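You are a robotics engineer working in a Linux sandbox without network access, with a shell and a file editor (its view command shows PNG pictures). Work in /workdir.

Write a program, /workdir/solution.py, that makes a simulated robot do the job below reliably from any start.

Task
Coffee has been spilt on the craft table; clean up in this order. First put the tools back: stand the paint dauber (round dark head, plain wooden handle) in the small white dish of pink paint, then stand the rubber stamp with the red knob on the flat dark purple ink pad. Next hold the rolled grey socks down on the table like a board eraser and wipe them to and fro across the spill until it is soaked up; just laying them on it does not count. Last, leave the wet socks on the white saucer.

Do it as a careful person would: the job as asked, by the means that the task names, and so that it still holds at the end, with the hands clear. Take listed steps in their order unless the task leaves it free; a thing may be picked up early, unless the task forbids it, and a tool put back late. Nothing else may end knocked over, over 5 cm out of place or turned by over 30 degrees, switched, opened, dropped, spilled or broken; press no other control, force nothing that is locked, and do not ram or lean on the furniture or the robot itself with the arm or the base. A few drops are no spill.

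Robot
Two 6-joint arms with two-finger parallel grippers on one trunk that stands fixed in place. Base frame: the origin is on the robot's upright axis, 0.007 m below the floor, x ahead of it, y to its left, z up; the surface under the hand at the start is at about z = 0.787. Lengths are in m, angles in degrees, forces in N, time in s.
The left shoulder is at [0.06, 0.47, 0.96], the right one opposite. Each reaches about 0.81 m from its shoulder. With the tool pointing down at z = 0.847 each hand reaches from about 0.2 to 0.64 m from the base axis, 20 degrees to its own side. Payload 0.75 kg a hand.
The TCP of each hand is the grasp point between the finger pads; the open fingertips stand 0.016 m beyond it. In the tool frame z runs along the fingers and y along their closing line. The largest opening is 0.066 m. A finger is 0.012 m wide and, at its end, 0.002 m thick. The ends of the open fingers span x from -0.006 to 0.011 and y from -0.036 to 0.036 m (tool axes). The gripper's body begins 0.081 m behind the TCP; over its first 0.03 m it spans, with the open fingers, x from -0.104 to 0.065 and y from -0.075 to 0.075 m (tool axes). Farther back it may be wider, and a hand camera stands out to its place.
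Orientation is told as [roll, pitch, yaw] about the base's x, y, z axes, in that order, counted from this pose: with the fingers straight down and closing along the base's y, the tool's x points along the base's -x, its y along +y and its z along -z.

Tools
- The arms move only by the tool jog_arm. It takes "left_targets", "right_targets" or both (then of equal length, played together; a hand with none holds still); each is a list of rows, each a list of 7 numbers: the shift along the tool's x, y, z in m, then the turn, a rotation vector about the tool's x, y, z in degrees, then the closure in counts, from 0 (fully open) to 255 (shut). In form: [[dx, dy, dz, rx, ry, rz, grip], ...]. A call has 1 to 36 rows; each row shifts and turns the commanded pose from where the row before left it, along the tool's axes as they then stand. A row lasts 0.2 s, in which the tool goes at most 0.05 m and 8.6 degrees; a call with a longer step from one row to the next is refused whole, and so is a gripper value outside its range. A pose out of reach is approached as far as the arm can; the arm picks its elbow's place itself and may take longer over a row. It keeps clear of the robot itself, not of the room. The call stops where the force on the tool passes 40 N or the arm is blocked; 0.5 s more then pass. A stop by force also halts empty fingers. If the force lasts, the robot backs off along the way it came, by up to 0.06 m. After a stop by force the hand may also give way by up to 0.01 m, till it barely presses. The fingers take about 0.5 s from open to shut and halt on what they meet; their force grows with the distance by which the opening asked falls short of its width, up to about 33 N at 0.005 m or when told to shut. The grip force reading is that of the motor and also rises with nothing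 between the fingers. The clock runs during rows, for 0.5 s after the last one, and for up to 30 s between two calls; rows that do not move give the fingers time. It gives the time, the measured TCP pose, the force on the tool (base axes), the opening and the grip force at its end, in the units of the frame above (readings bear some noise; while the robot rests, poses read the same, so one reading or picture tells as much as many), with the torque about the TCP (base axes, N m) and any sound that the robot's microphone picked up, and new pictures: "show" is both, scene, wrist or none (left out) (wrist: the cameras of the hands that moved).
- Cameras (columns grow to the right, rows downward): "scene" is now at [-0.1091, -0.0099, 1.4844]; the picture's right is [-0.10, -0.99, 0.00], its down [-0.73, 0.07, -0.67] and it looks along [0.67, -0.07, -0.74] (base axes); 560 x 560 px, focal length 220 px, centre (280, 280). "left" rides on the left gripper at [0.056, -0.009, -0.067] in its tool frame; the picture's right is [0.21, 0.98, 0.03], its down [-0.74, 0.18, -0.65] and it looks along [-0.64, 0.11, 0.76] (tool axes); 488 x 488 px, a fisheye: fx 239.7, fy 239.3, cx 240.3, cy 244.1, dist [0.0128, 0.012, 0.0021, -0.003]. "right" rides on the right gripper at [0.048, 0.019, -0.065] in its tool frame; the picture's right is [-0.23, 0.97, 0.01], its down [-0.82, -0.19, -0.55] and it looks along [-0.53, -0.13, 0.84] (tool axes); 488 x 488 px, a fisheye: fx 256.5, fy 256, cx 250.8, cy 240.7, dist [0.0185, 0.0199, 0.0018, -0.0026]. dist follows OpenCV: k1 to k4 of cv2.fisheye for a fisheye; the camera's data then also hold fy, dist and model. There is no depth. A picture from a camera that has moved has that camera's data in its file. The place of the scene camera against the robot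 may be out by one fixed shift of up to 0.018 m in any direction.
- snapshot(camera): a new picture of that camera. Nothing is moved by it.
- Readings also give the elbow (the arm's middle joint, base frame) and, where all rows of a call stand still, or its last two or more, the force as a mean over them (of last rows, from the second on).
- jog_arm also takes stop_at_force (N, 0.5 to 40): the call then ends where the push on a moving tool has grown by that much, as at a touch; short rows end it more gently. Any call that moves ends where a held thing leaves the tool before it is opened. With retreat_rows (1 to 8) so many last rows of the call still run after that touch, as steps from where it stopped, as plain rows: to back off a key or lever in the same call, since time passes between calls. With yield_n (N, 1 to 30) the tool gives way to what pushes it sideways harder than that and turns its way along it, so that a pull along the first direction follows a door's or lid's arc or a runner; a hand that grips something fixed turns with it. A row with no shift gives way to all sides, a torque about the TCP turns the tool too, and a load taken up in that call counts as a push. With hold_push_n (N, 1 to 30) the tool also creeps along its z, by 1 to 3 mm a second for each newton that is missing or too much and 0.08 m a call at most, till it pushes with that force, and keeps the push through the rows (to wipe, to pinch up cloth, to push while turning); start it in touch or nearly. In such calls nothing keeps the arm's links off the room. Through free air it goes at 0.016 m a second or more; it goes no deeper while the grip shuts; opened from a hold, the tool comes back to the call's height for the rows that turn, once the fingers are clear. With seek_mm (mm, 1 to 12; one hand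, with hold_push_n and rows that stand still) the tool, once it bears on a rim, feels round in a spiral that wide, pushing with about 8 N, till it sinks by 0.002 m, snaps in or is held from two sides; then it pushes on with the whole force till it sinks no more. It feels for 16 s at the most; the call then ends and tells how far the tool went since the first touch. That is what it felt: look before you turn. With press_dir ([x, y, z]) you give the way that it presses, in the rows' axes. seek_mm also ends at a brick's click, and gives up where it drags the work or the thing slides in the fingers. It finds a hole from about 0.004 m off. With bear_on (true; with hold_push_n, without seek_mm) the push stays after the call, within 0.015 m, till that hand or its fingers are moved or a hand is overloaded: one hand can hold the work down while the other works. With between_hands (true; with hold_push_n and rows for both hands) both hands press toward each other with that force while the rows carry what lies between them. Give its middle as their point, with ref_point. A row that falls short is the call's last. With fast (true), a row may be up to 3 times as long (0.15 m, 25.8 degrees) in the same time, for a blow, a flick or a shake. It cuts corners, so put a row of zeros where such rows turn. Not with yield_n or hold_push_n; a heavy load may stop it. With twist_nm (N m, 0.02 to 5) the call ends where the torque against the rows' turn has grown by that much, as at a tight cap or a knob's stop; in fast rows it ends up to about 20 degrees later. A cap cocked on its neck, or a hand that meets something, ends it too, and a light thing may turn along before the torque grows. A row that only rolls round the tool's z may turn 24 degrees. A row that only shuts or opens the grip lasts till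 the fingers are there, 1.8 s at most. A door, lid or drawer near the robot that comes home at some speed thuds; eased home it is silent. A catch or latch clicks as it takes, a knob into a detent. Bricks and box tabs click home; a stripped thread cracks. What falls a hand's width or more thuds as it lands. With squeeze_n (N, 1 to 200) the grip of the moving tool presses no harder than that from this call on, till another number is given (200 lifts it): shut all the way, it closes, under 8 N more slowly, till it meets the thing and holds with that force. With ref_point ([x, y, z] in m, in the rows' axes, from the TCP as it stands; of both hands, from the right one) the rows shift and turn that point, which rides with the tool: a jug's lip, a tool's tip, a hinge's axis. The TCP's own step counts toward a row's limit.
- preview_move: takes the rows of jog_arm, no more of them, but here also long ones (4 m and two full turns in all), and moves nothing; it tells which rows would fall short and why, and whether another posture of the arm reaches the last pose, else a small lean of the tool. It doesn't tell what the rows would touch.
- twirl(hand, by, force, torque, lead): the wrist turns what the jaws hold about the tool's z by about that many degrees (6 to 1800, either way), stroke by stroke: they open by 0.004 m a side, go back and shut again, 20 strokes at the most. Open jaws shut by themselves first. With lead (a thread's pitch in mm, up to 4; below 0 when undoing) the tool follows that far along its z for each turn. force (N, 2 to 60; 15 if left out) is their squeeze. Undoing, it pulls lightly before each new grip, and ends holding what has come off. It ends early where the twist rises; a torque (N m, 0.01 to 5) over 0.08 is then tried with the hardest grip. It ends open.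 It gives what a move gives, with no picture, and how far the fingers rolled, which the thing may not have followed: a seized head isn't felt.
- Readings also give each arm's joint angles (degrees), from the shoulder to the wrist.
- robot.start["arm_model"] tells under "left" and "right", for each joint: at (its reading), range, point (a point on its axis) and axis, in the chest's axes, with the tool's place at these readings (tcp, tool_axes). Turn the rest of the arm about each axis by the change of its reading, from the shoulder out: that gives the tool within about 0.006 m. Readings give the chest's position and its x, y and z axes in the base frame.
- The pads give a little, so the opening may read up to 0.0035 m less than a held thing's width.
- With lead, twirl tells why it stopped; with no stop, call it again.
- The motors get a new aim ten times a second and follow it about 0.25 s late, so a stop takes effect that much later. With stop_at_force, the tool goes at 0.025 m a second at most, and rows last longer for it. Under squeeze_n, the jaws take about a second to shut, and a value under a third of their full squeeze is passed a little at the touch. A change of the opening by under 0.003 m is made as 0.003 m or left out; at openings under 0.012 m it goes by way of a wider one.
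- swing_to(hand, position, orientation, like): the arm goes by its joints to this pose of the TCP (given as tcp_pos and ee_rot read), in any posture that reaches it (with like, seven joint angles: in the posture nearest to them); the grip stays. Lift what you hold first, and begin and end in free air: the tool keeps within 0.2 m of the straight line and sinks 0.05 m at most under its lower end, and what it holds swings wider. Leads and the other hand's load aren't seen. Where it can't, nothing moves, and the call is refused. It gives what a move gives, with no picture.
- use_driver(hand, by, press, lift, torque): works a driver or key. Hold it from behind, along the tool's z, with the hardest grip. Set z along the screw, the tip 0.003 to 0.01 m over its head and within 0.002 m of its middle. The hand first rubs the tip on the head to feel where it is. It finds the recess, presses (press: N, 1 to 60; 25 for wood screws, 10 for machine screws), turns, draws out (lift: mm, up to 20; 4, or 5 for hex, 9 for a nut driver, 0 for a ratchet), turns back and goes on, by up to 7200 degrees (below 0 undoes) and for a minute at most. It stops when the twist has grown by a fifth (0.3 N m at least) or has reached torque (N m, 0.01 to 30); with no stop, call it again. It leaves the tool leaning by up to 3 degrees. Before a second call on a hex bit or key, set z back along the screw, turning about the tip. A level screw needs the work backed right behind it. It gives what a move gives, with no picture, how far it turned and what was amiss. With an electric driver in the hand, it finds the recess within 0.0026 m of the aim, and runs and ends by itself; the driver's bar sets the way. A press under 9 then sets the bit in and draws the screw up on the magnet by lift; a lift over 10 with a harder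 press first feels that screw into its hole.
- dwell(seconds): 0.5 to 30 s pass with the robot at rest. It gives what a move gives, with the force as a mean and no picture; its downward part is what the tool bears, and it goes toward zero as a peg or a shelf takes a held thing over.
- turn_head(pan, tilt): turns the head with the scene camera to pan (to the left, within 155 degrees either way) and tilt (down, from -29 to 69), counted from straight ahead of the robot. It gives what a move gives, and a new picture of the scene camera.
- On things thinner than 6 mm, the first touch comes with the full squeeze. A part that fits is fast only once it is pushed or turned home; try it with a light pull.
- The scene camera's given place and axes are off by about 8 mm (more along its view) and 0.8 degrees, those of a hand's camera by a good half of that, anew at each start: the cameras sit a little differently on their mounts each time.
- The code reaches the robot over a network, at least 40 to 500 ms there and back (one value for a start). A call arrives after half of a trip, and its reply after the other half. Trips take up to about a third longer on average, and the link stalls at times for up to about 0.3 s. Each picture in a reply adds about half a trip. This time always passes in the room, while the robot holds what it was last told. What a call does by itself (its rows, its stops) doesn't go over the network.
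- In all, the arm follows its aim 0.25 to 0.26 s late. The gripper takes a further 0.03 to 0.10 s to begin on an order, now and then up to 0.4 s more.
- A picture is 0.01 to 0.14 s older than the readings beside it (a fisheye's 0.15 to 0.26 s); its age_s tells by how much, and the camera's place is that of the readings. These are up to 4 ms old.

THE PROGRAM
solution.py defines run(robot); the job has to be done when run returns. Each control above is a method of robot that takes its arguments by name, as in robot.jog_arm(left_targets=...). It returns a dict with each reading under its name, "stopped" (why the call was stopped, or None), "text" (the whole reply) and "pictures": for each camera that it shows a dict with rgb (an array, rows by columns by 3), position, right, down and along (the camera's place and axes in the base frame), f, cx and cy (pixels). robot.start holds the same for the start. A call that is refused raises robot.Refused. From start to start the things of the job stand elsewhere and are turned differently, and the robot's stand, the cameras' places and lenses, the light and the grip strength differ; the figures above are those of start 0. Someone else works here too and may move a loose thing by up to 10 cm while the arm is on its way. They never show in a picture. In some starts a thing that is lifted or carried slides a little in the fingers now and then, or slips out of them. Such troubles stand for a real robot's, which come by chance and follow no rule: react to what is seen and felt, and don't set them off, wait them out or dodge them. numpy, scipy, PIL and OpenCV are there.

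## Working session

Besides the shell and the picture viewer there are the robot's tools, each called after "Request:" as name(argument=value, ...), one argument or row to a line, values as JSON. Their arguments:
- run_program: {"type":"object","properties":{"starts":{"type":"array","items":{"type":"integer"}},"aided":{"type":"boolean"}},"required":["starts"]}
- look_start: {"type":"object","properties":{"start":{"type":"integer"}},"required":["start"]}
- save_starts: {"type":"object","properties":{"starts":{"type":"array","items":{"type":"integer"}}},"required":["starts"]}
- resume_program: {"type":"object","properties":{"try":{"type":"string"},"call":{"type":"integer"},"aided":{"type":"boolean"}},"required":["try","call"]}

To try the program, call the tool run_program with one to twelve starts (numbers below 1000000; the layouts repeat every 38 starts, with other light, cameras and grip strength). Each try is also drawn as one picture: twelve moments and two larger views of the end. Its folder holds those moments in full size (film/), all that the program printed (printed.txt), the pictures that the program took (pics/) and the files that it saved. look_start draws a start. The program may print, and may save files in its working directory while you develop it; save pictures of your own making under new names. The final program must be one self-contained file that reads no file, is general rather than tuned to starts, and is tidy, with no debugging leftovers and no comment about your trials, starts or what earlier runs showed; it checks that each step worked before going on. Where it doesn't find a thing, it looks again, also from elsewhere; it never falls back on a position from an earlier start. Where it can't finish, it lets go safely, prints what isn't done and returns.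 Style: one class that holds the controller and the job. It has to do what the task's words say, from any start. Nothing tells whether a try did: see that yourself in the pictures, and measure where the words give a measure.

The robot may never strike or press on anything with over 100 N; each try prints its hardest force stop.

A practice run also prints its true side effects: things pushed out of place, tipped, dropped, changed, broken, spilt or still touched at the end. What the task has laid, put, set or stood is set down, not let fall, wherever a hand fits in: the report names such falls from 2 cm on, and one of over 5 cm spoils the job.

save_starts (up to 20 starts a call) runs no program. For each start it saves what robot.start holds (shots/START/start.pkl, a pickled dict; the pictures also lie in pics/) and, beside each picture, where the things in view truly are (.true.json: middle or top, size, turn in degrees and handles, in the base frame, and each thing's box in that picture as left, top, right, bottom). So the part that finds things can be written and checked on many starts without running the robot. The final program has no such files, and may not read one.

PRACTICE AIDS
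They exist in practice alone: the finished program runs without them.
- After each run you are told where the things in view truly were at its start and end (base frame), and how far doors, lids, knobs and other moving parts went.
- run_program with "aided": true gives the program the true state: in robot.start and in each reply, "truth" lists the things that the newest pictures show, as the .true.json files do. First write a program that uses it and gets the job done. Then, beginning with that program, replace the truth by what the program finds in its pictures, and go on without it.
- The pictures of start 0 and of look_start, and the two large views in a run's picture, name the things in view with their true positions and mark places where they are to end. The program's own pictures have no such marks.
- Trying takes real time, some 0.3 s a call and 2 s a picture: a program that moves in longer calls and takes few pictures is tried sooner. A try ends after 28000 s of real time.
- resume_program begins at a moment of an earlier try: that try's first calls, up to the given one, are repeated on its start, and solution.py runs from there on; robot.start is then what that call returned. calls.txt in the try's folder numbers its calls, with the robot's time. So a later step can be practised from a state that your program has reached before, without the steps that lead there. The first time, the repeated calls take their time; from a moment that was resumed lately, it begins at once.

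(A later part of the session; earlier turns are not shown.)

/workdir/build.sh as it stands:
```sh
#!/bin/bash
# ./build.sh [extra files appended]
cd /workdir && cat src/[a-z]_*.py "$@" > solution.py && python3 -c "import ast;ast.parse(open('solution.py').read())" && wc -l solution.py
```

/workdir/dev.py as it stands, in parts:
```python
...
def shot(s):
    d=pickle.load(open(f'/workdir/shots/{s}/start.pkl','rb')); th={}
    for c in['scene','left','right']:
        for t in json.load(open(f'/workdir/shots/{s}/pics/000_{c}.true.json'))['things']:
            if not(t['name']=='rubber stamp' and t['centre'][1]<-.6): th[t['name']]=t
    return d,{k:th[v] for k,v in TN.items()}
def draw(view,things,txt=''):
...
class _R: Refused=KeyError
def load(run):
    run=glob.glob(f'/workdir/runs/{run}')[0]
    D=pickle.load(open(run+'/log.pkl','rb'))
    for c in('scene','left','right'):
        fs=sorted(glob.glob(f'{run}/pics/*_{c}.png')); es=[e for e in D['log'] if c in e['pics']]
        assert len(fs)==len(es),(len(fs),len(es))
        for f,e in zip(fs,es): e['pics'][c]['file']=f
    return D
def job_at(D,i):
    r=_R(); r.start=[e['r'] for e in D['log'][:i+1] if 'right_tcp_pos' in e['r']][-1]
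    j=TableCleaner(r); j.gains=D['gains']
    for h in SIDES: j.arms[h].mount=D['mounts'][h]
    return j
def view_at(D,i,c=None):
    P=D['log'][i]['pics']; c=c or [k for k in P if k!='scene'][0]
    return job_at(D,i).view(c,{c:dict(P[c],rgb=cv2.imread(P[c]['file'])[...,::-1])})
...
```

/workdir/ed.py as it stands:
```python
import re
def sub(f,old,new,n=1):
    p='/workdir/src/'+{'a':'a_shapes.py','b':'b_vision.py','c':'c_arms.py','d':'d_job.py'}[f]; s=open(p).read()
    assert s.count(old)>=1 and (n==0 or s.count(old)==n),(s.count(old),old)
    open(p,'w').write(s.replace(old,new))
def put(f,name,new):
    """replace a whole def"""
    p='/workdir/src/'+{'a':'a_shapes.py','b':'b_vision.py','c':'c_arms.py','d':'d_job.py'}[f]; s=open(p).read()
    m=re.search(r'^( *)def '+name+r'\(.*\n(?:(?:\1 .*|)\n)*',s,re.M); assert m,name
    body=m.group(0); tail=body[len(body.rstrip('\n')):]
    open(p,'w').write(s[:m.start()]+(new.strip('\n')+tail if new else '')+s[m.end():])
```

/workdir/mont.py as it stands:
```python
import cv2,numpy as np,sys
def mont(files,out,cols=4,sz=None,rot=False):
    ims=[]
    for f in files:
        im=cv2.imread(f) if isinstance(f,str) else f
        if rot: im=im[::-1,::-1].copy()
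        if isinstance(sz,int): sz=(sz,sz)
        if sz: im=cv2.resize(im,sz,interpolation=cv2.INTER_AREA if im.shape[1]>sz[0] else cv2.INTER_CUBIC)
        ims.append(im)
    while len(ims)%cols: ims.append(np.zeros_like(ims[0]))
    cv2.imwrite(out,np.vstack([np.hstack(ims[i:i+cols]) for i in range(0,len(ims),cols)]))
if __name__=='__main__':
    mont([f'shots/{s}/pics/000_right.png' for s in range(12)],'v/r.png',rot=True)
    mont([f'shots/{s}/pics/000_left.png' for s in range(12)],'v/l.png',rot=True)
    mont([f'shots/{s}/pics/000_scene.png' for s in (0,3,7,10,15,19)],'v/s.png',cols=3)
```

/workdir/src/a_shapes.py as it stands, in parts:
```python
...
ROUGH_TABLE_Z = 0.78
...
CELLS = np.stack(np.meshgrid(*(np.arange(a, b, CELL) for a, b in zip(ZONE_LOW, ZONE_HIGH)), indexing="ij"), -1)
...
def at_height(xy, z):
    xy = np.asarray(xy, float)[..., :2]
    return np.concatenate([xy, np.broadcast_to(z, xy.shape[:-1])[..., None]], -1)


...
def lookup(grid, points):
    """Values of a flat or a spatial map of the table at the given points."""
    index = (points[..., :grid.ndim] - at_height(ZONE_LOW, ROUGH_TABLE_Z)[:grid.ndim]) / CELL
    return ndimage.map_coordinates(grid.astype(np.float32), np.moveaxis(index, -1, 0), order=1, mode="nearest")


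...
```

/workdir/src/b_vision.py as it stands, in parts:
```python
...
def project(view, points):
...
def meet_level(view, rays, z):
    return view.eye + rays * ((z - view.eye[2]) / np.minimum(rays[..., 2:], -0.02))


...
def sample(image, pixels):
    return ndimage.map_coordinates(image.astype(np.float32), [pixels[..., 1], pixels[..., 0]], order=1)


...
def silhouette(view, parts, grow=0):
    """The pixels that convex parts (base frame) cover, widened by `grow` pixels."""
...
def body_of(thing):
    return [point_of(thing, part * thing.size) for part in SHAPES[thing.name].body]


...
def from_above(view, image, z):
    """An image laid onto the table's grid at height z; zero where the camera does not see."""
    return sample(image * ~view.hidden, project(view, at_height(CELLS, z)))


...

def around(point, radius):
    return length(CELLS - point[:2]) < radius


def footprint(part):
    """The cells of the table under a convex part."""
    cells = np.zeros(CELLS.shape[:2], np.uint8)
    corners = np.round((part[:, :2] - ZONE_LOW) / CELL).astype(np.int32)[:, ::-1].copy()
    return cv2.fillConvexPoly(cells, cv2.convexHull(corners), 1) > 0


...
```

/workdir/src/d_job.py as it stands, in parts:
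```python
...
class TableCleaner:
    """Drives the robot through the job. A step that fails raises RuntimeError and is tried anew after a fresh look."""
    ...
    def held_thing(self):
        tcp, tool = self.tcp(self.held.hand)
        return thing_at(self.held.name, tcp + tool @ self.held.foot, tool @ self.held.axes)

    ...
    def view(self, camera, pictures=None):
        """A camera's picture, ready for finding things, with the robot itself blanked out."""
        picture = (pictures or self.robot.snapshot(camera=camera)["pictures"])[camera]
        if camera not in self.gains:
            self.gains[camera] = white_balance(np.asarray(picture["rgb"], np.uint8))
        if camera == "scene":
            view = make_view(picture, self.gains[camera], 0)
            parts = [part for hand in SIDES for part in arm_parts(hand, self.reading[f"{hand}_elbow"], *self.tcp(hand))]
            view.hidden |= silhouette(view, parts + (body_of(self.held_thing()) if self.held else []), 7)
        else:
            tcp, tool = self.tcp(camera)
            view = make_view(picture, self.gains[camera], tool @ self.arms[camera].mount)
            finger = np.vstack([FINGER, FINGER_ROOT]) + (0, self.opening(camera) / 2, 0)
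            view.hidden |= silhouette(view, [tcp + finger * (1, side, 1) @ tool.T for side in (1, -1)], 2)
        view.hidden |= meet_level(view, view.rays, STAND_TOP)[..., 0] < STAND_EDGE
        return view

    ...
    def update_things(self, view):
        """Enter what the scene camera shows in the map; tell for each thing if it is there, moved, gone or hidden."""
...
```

View /workdir/v/a.png

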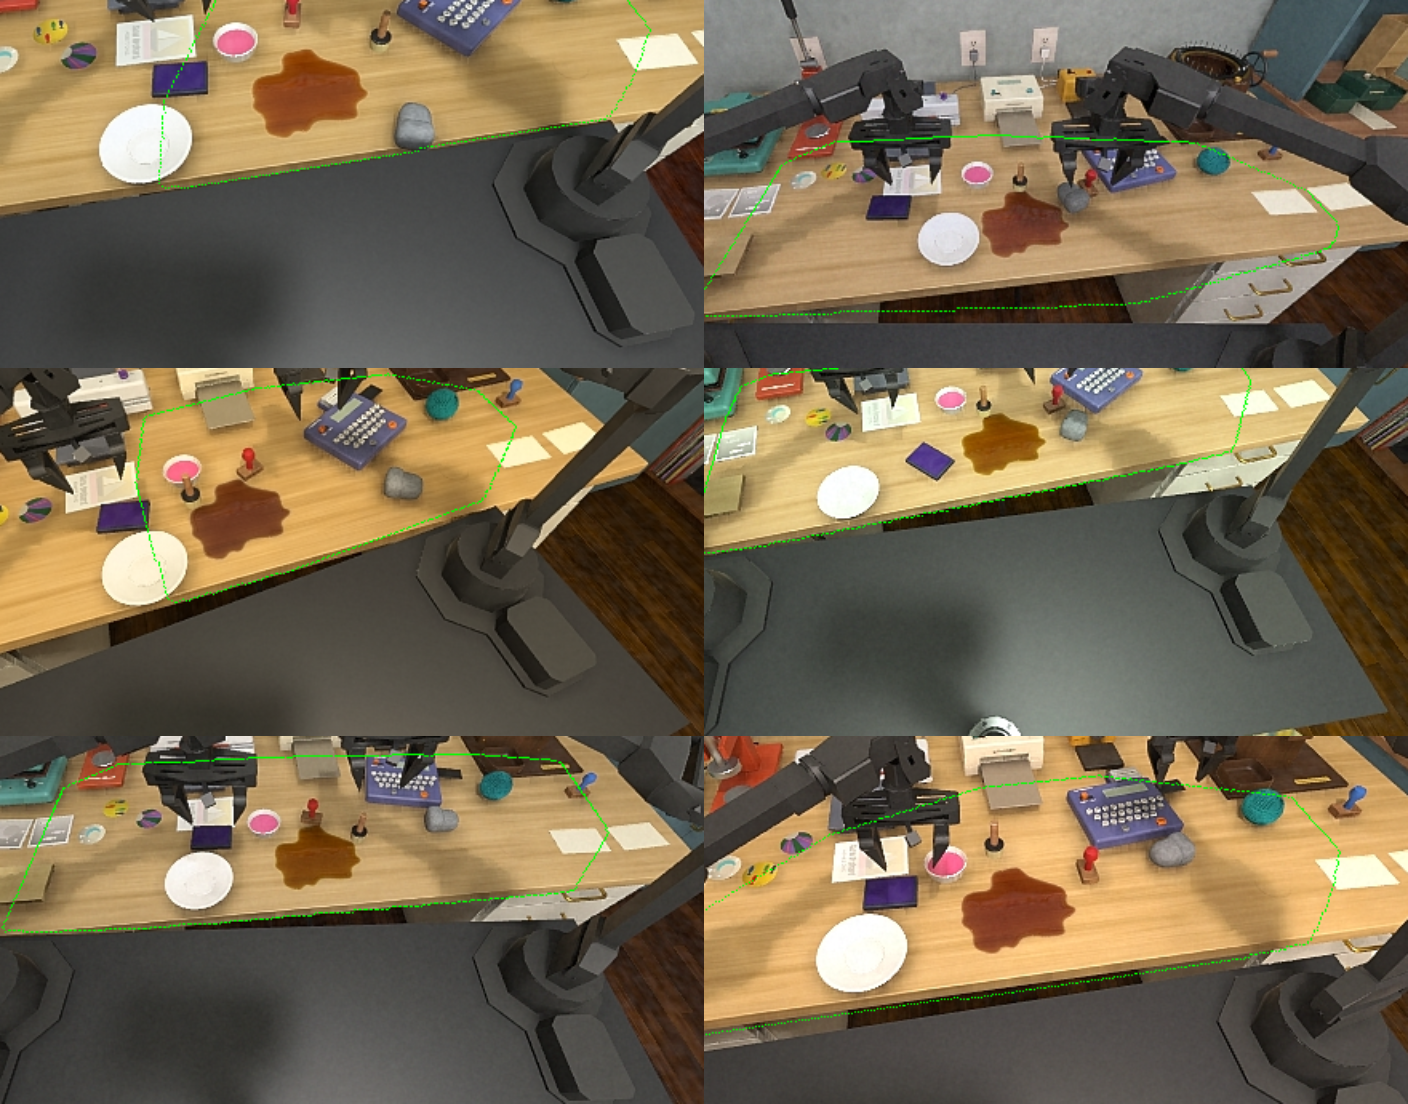

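```bash
cd /workdir && cat > e2.py <<'EOF'
from ed import *
sub('b','''def around(point, radius):''','''def hide_before_table(view):
    """Blank out what shows between the robot and the table's front edge."""
    wood = ndimage.binary_opening(from_above(view, view.masks["wood"], ROUGH_TABLE_Z) > 0.5, iterations=2)
    if wood.any():
        behind_edge = np.maximum.accumulate(footprint(CELLS[wood]))
        view.hidden |= lookup(behind_edge, meet_level(view, view.rays, ROUGH_TABLE_Z)) < 0.5


def around(point, radius):''')
sub('d','''            view.hidden |= silhouette(view, parts + (body_of(self.held_thing()) if self.held else []), 7)
''','''            hide_before_table(view)
            view.hidden |= silhouette(view, parts + (body_of(self.held_thing()) if self.held else []), 7)
''')
EOF
python3 e2.py; cat > t21.py <<'EOF'
from dev import *
from dev import _R
import os
ims=[]
for s in [14,19,3,53,56,88]:
    d,th=shot(s); r=_R(); r.start=d; j=TableCleaner(r); v=j.view('scene',d['pictures']); h=v.hidden.copy()
    print(s,j.update_things(v),{n:round(t.match,2) for n,t in j.things.items()}); v.hidden=h
    im=draw(v,j.things.values())
    ims.append(cv2.resize(im[160:420,100:540],None,fx=1.5,fy=1.5))
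cv2.imwrite('v/a.png',np.vstack([np.hstack(ims[i:i+2]) for i in (0,2,4)]))
EOF
python3 t21.py
```

```text
14 {'dauber': 'moved', 'stamp': 'moved', 'socks': 'moved', 'dish': 'moved', 'pad': 'moved', 'saucer': 'moved'} {'dauber': np.float64(0.97), 'stamp': np.float64(0.94), 'socks': np.float64(0.87), 'dish': np.float64(0.99), 'pad': np.float64(0.98), 'saucer': np.float64(0.99)}
19 {'dauber': 'moved', 'stamp': 'gone', 'socks': 'gone', 'dish': 'moved', 'pad': 'moved', 'saucer': 'moved'} {'dauber': np.float64(0.95), 'dish': np.float64(0.99), 'pad': np.float64(0.99), 'saucer': np.float64(0.99)}
3 {'dauber': 'moved', 'stamp': 'moved', 'socks': 'moved', 'dish': 'moved', 'pad': 'moved', 'saucer': 'moved'} {'dauber': np.float64(0.94), 'stamp': np.float64(0.92), 'socks': np.float64(0.95), 'dish': np.float64(0.99), 'pad': np.float64(0.98), 'saucer': np.float64(1.0)}
53 {'dauber': 'moved', 'stamp': 'gone', 'socks': 'moved', 'dish': 'moved', 'pad': 'moved', 'saucer': 'moved'} {'dauber': np.float64(0.93), 'socks': np.float64(0.92), 'dish': np.float64(0.95), 'pad': np.float64(0.98), 'saucer': np.float64(0.99)}
56 {'dauber': 'moved', 'stamp': 'moved', 'socks': 'moved', 'dish': 'moved', 'pad': 'gone', 'saucer': 'moved'} {'dauber': np.float64(0.98), 'stamp': np.float64(0.98), 'socks': np.float64(0.87), 'dish': np.float64(0.96), 'saucer': np.float64(0.99)}
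88 {'dauber': 'moved', 'stamp': 'moved', 'socks': 'moved', 'dish': 'gone', 'pad': 'moved', 'saucer': 'moved'} {'dauber': np.float64(0.94), 'stamp': np.float64(0.91), 'socks': np.float64(0.89), 'pad': np.float64(0.98), 'saucer': np.float64(0.99)}
```

View /workdir/v/a.png

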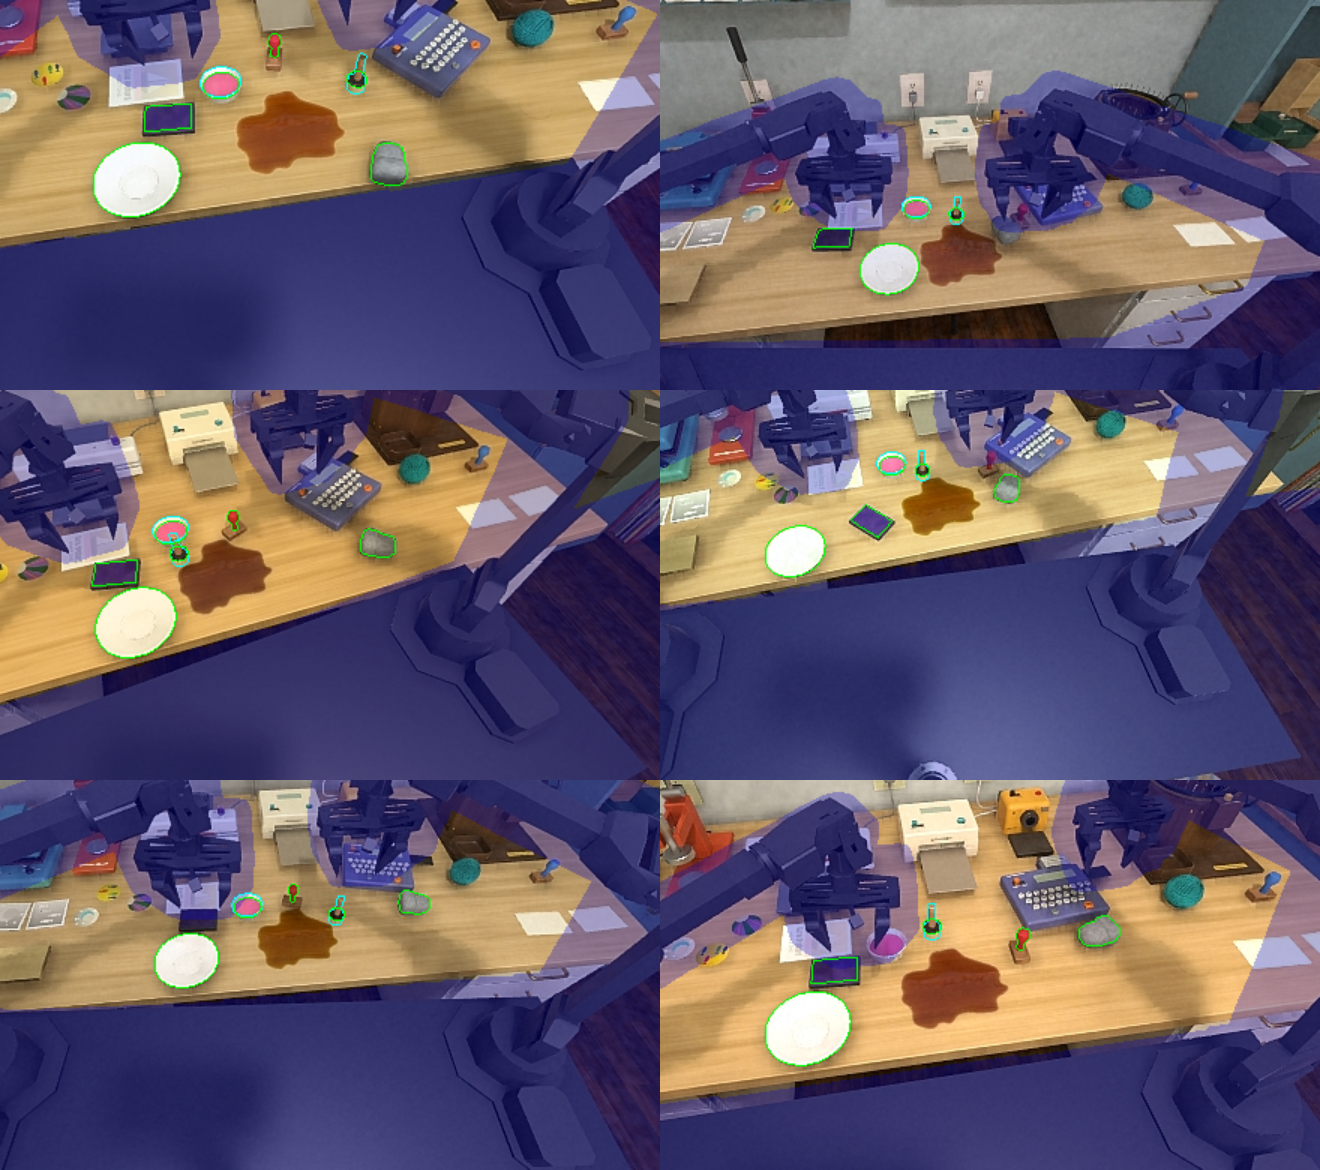

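```bash
cd /workdir && time python3 t20.py
```

```text
dauber true 72 [('008_start0', '0.93/1.32'), (0, '0.93/1.32'), (91, '0.84/1.34'), (86, '0.84/1.34')] 
   false [(85, '0.95/1.41', [0.25, -0.31]), (19, '0.97/1.33', [0.23, -0.16]), (54, '0.74/1.24', [0.42, -0.11]), (53, '0.86/1.22', [0.5, 0.29])] 
   wrong [85] unseen []
stamp true 54 [('008_start19', '0.93/1.27'), (52, '0.88/1.32'), ('011_start53', '0.94/1.32'), (90, '0.89/1.33')] 
   false [(19, '0.68/1.18', [0.39, -0.12]), (2, '0.62/1.12', [0.35, -0.1]), (83, '0.58/1.08', [0.35, -0.0]), (7, '0.66/1.08', [0.21, -0.14])] 
   wrong [] unseen []
socks true 65 [(48, '0.97/1.26'), (10, '0.94/1.27'), (86, '0.96/1.28'), (12, '0.86/1.29')] 
   false [(86, '0.79/1.24', [0.55, 0.22]), (48, '0.80/1.19', [0.59, 0.22]), (10, '0.78/1.17', [0.58, 0.24]), (2, '0.89/1.14', [0.57, 0.45])] 
   wrong [] unseen ['008_start19']
dish true 50 [(84, '0.96/1.44'), (2, '0.95/1.45'), (95, '0.99/1.45'), ('011_start46', '0.96/1.45')] 
   false [] 
   wrong [] unseen []
pad true 41 [('011_start49', '0.98/1.30'), ('008_start16', '0.98/1.30'), ('011_start16', '0.98/1.30'), ('008_start17', '0.98/1.31')] 
   false [] 
   wrong [] unseen []
saucer true 75 [(85, '0.97/1.32'), (83, '0.99/1.39'), (1, '0.99/1.40'), (39, '0.99/1.40')] 
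   false [(80, '0.90/1.24', [0.54, 0.16]), (42, '0.89/1.23', [0.53, 0.17]), ('011_start46', '0.86/1.22', [0.57, 0.15]), (7, '0.88/1.22', [0.54, 0.29])] 
   wrong [] unseen []
real	5m25.644s
user	10m37.859s
sys	0m6.467s
```

```bash
cd /workdir && cat > t21.py <<'EOF'
from dev import *
from dev import _R
import os
ims=[]
for s,p in [(85,(.3,-.25)),(86,(.45,0.1)),(54,(.42,-.11)),('008_start19',(.45,-.2))]:
    if isinstance(s,int):
        d,th=shot(s); r=_R(); r.start=d; j=TableCleaner(r); v=j.view('scene',d['pictures'])
    else:
        D=load(s); i=D['maps'][0][0]; v=view_at(D,i,'scene'); j=job_at(D,i)
    h=v.hidden.copy()
    print(s,j.update_things(v),{n:(round(float(t.match),2),round(float(t.in_view),2)) for n,t in j.things.items()}); v.hidden=h
    im=draw(v,j.things.values())
    x,y=project(v,np.r_[p,.78]).astype(int)
    ims.append(cv2.resize(im[y-60:y+50,x-90:x+90],None,fx=3.5,fy=3.5,interpolation=cv2.INTER_CUBIC))
cv2.imwrite('v/a.png',np.vstack([np.hstack(ims[i:i+2]) for i in (0,2)]))
EOF
python3 t21.py
```

```text
85 {'dauber': 'moved', 'stamp': 'moved', 'socks': 'moved', 'dish': 'moved', 'pad': 'gone', 'saucer': 'moved'} {'dauber': (0.95, 0.96), 'stamp': (0.99, 1.0), 'socks': (0.97, 0.92), 'dish': (0.93, 0.63), 'saucer': (0.96, 1.0)}
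86 {'dauber': 'moved', 'stamp': 'moved', 'socks': 'moved', 'dish': 'moved', 'pad': 'moved', 'saucer': 'moved'} {'dauber': (0.84, 1.0), 'stamp': (0.92, 1.0), 'socks': (0.96, 0.97), 'dish': (0.96, 1.0), 'pad': (0.98, 0.84), 'saucer': (1.0, 1.0)}
54 {'dauber': 'moved', 'stamp': 'gone', 'socks': 'moved', 'dish': 'moved', 'pad': 'gone', 'saucer': 'moved'} {'dauber': (0.9, 1.0), 'socks': (0.79, 1.0), 'dish': (0.96, 1.0), 'saucer': (0.99, 1.0)}
008_start19 {'dauber': 'moved', 'stamp': 'moved', 'socks': 'moved', 'dish': 'moved', 'pad': 'moved', 'saucer': 'moved'} {'dauber': (0.95, 1.0), 'stamp': (0.93, 1.0), 'socks': (0.96, 0.76), 'dish': (0.98, 1.0), 'pad': (0.99, 1.0), 'saucer': (0.99, 1.0)}
```

View /workdir/v/a.png

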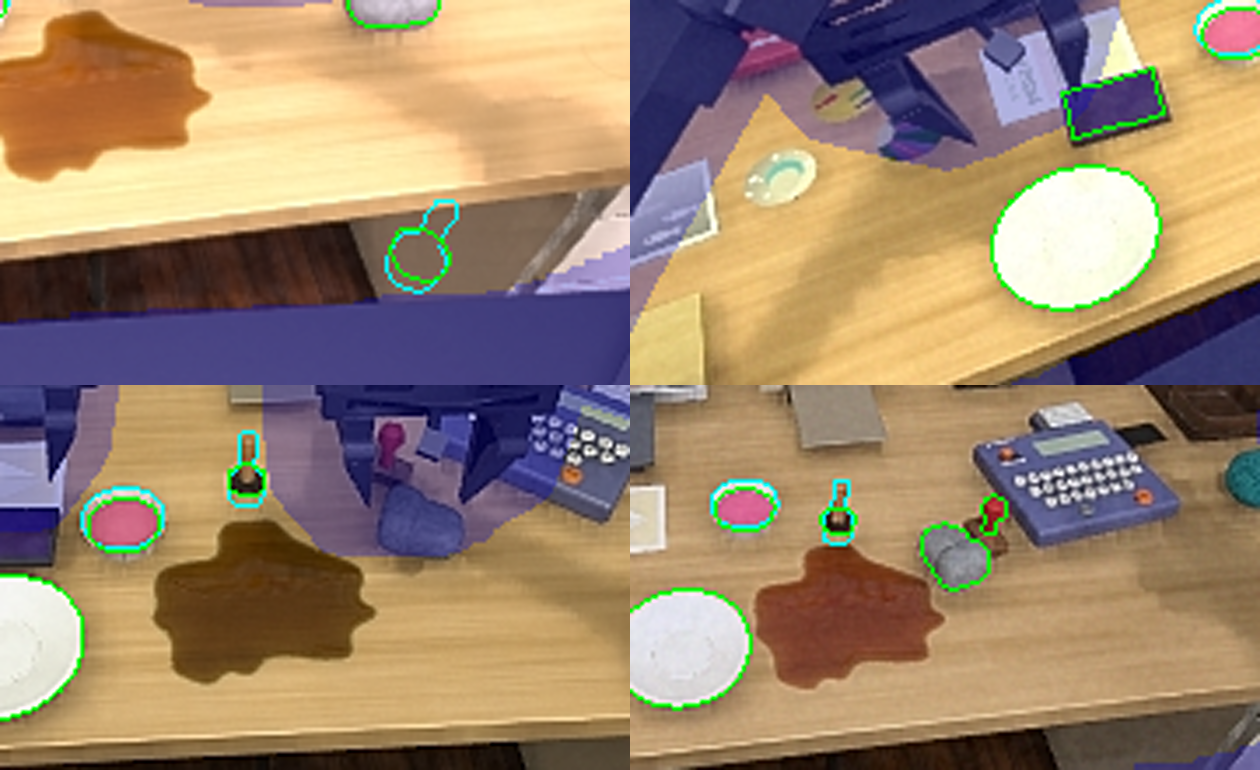

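```bash
cd /workdir && cat > e2.py <<'EOF'
from ed import *
sub('b','''    wood = ndimage.binary_opening(from_above(view, view.masks["wood"], ROUGH_TABLE_Z) > 0.5, iterations=2)
    if wood.any():
        behind_edge = np.maximum.accumulate(footprint(CELLS[wood]))''','''    lit_wood = from_above(view, view.masks["wood"] * (view.value > 0.7), ROUGH_TABLE_Z)
    top = ndimage.binary_opening(lit_wood > 0.5, iterations=2)
    if top.any():
        behind_edge = np.maximum.accumulate(footprint(CELLS[top]))''')
EOF
python3 e2.py; cat > t21.py <<'EOF'
from dev import *
from dev import _R
import os
ims=[]
for s in sorted(map(int,os.listdir('shots'))):
    d,th=shot(s); r=_R(); r.start=d; j=TableCleaner(r); v=j.view('scene',d['pictures'])
    im=draw(v,[])
    im=np.stack([sample(im[...,c],project(v,at_height(CELLS,.78))) for c in range(3)],-1)[::-1,::-1][40:,30:-20].astype(np.uint8).copy()
    cv2.putText(im,str(s),(0,12),0,.4,(255,255,255)); ims.append(im)
cv2.imwrite('v/a.png',np.vstack([np.hstack(ims[i:i+5]) for i in range(0,60,5)]))
EOF
python3 t21.py; ./build.sh debug_tail.py
```

```text
1452 solution.py
```

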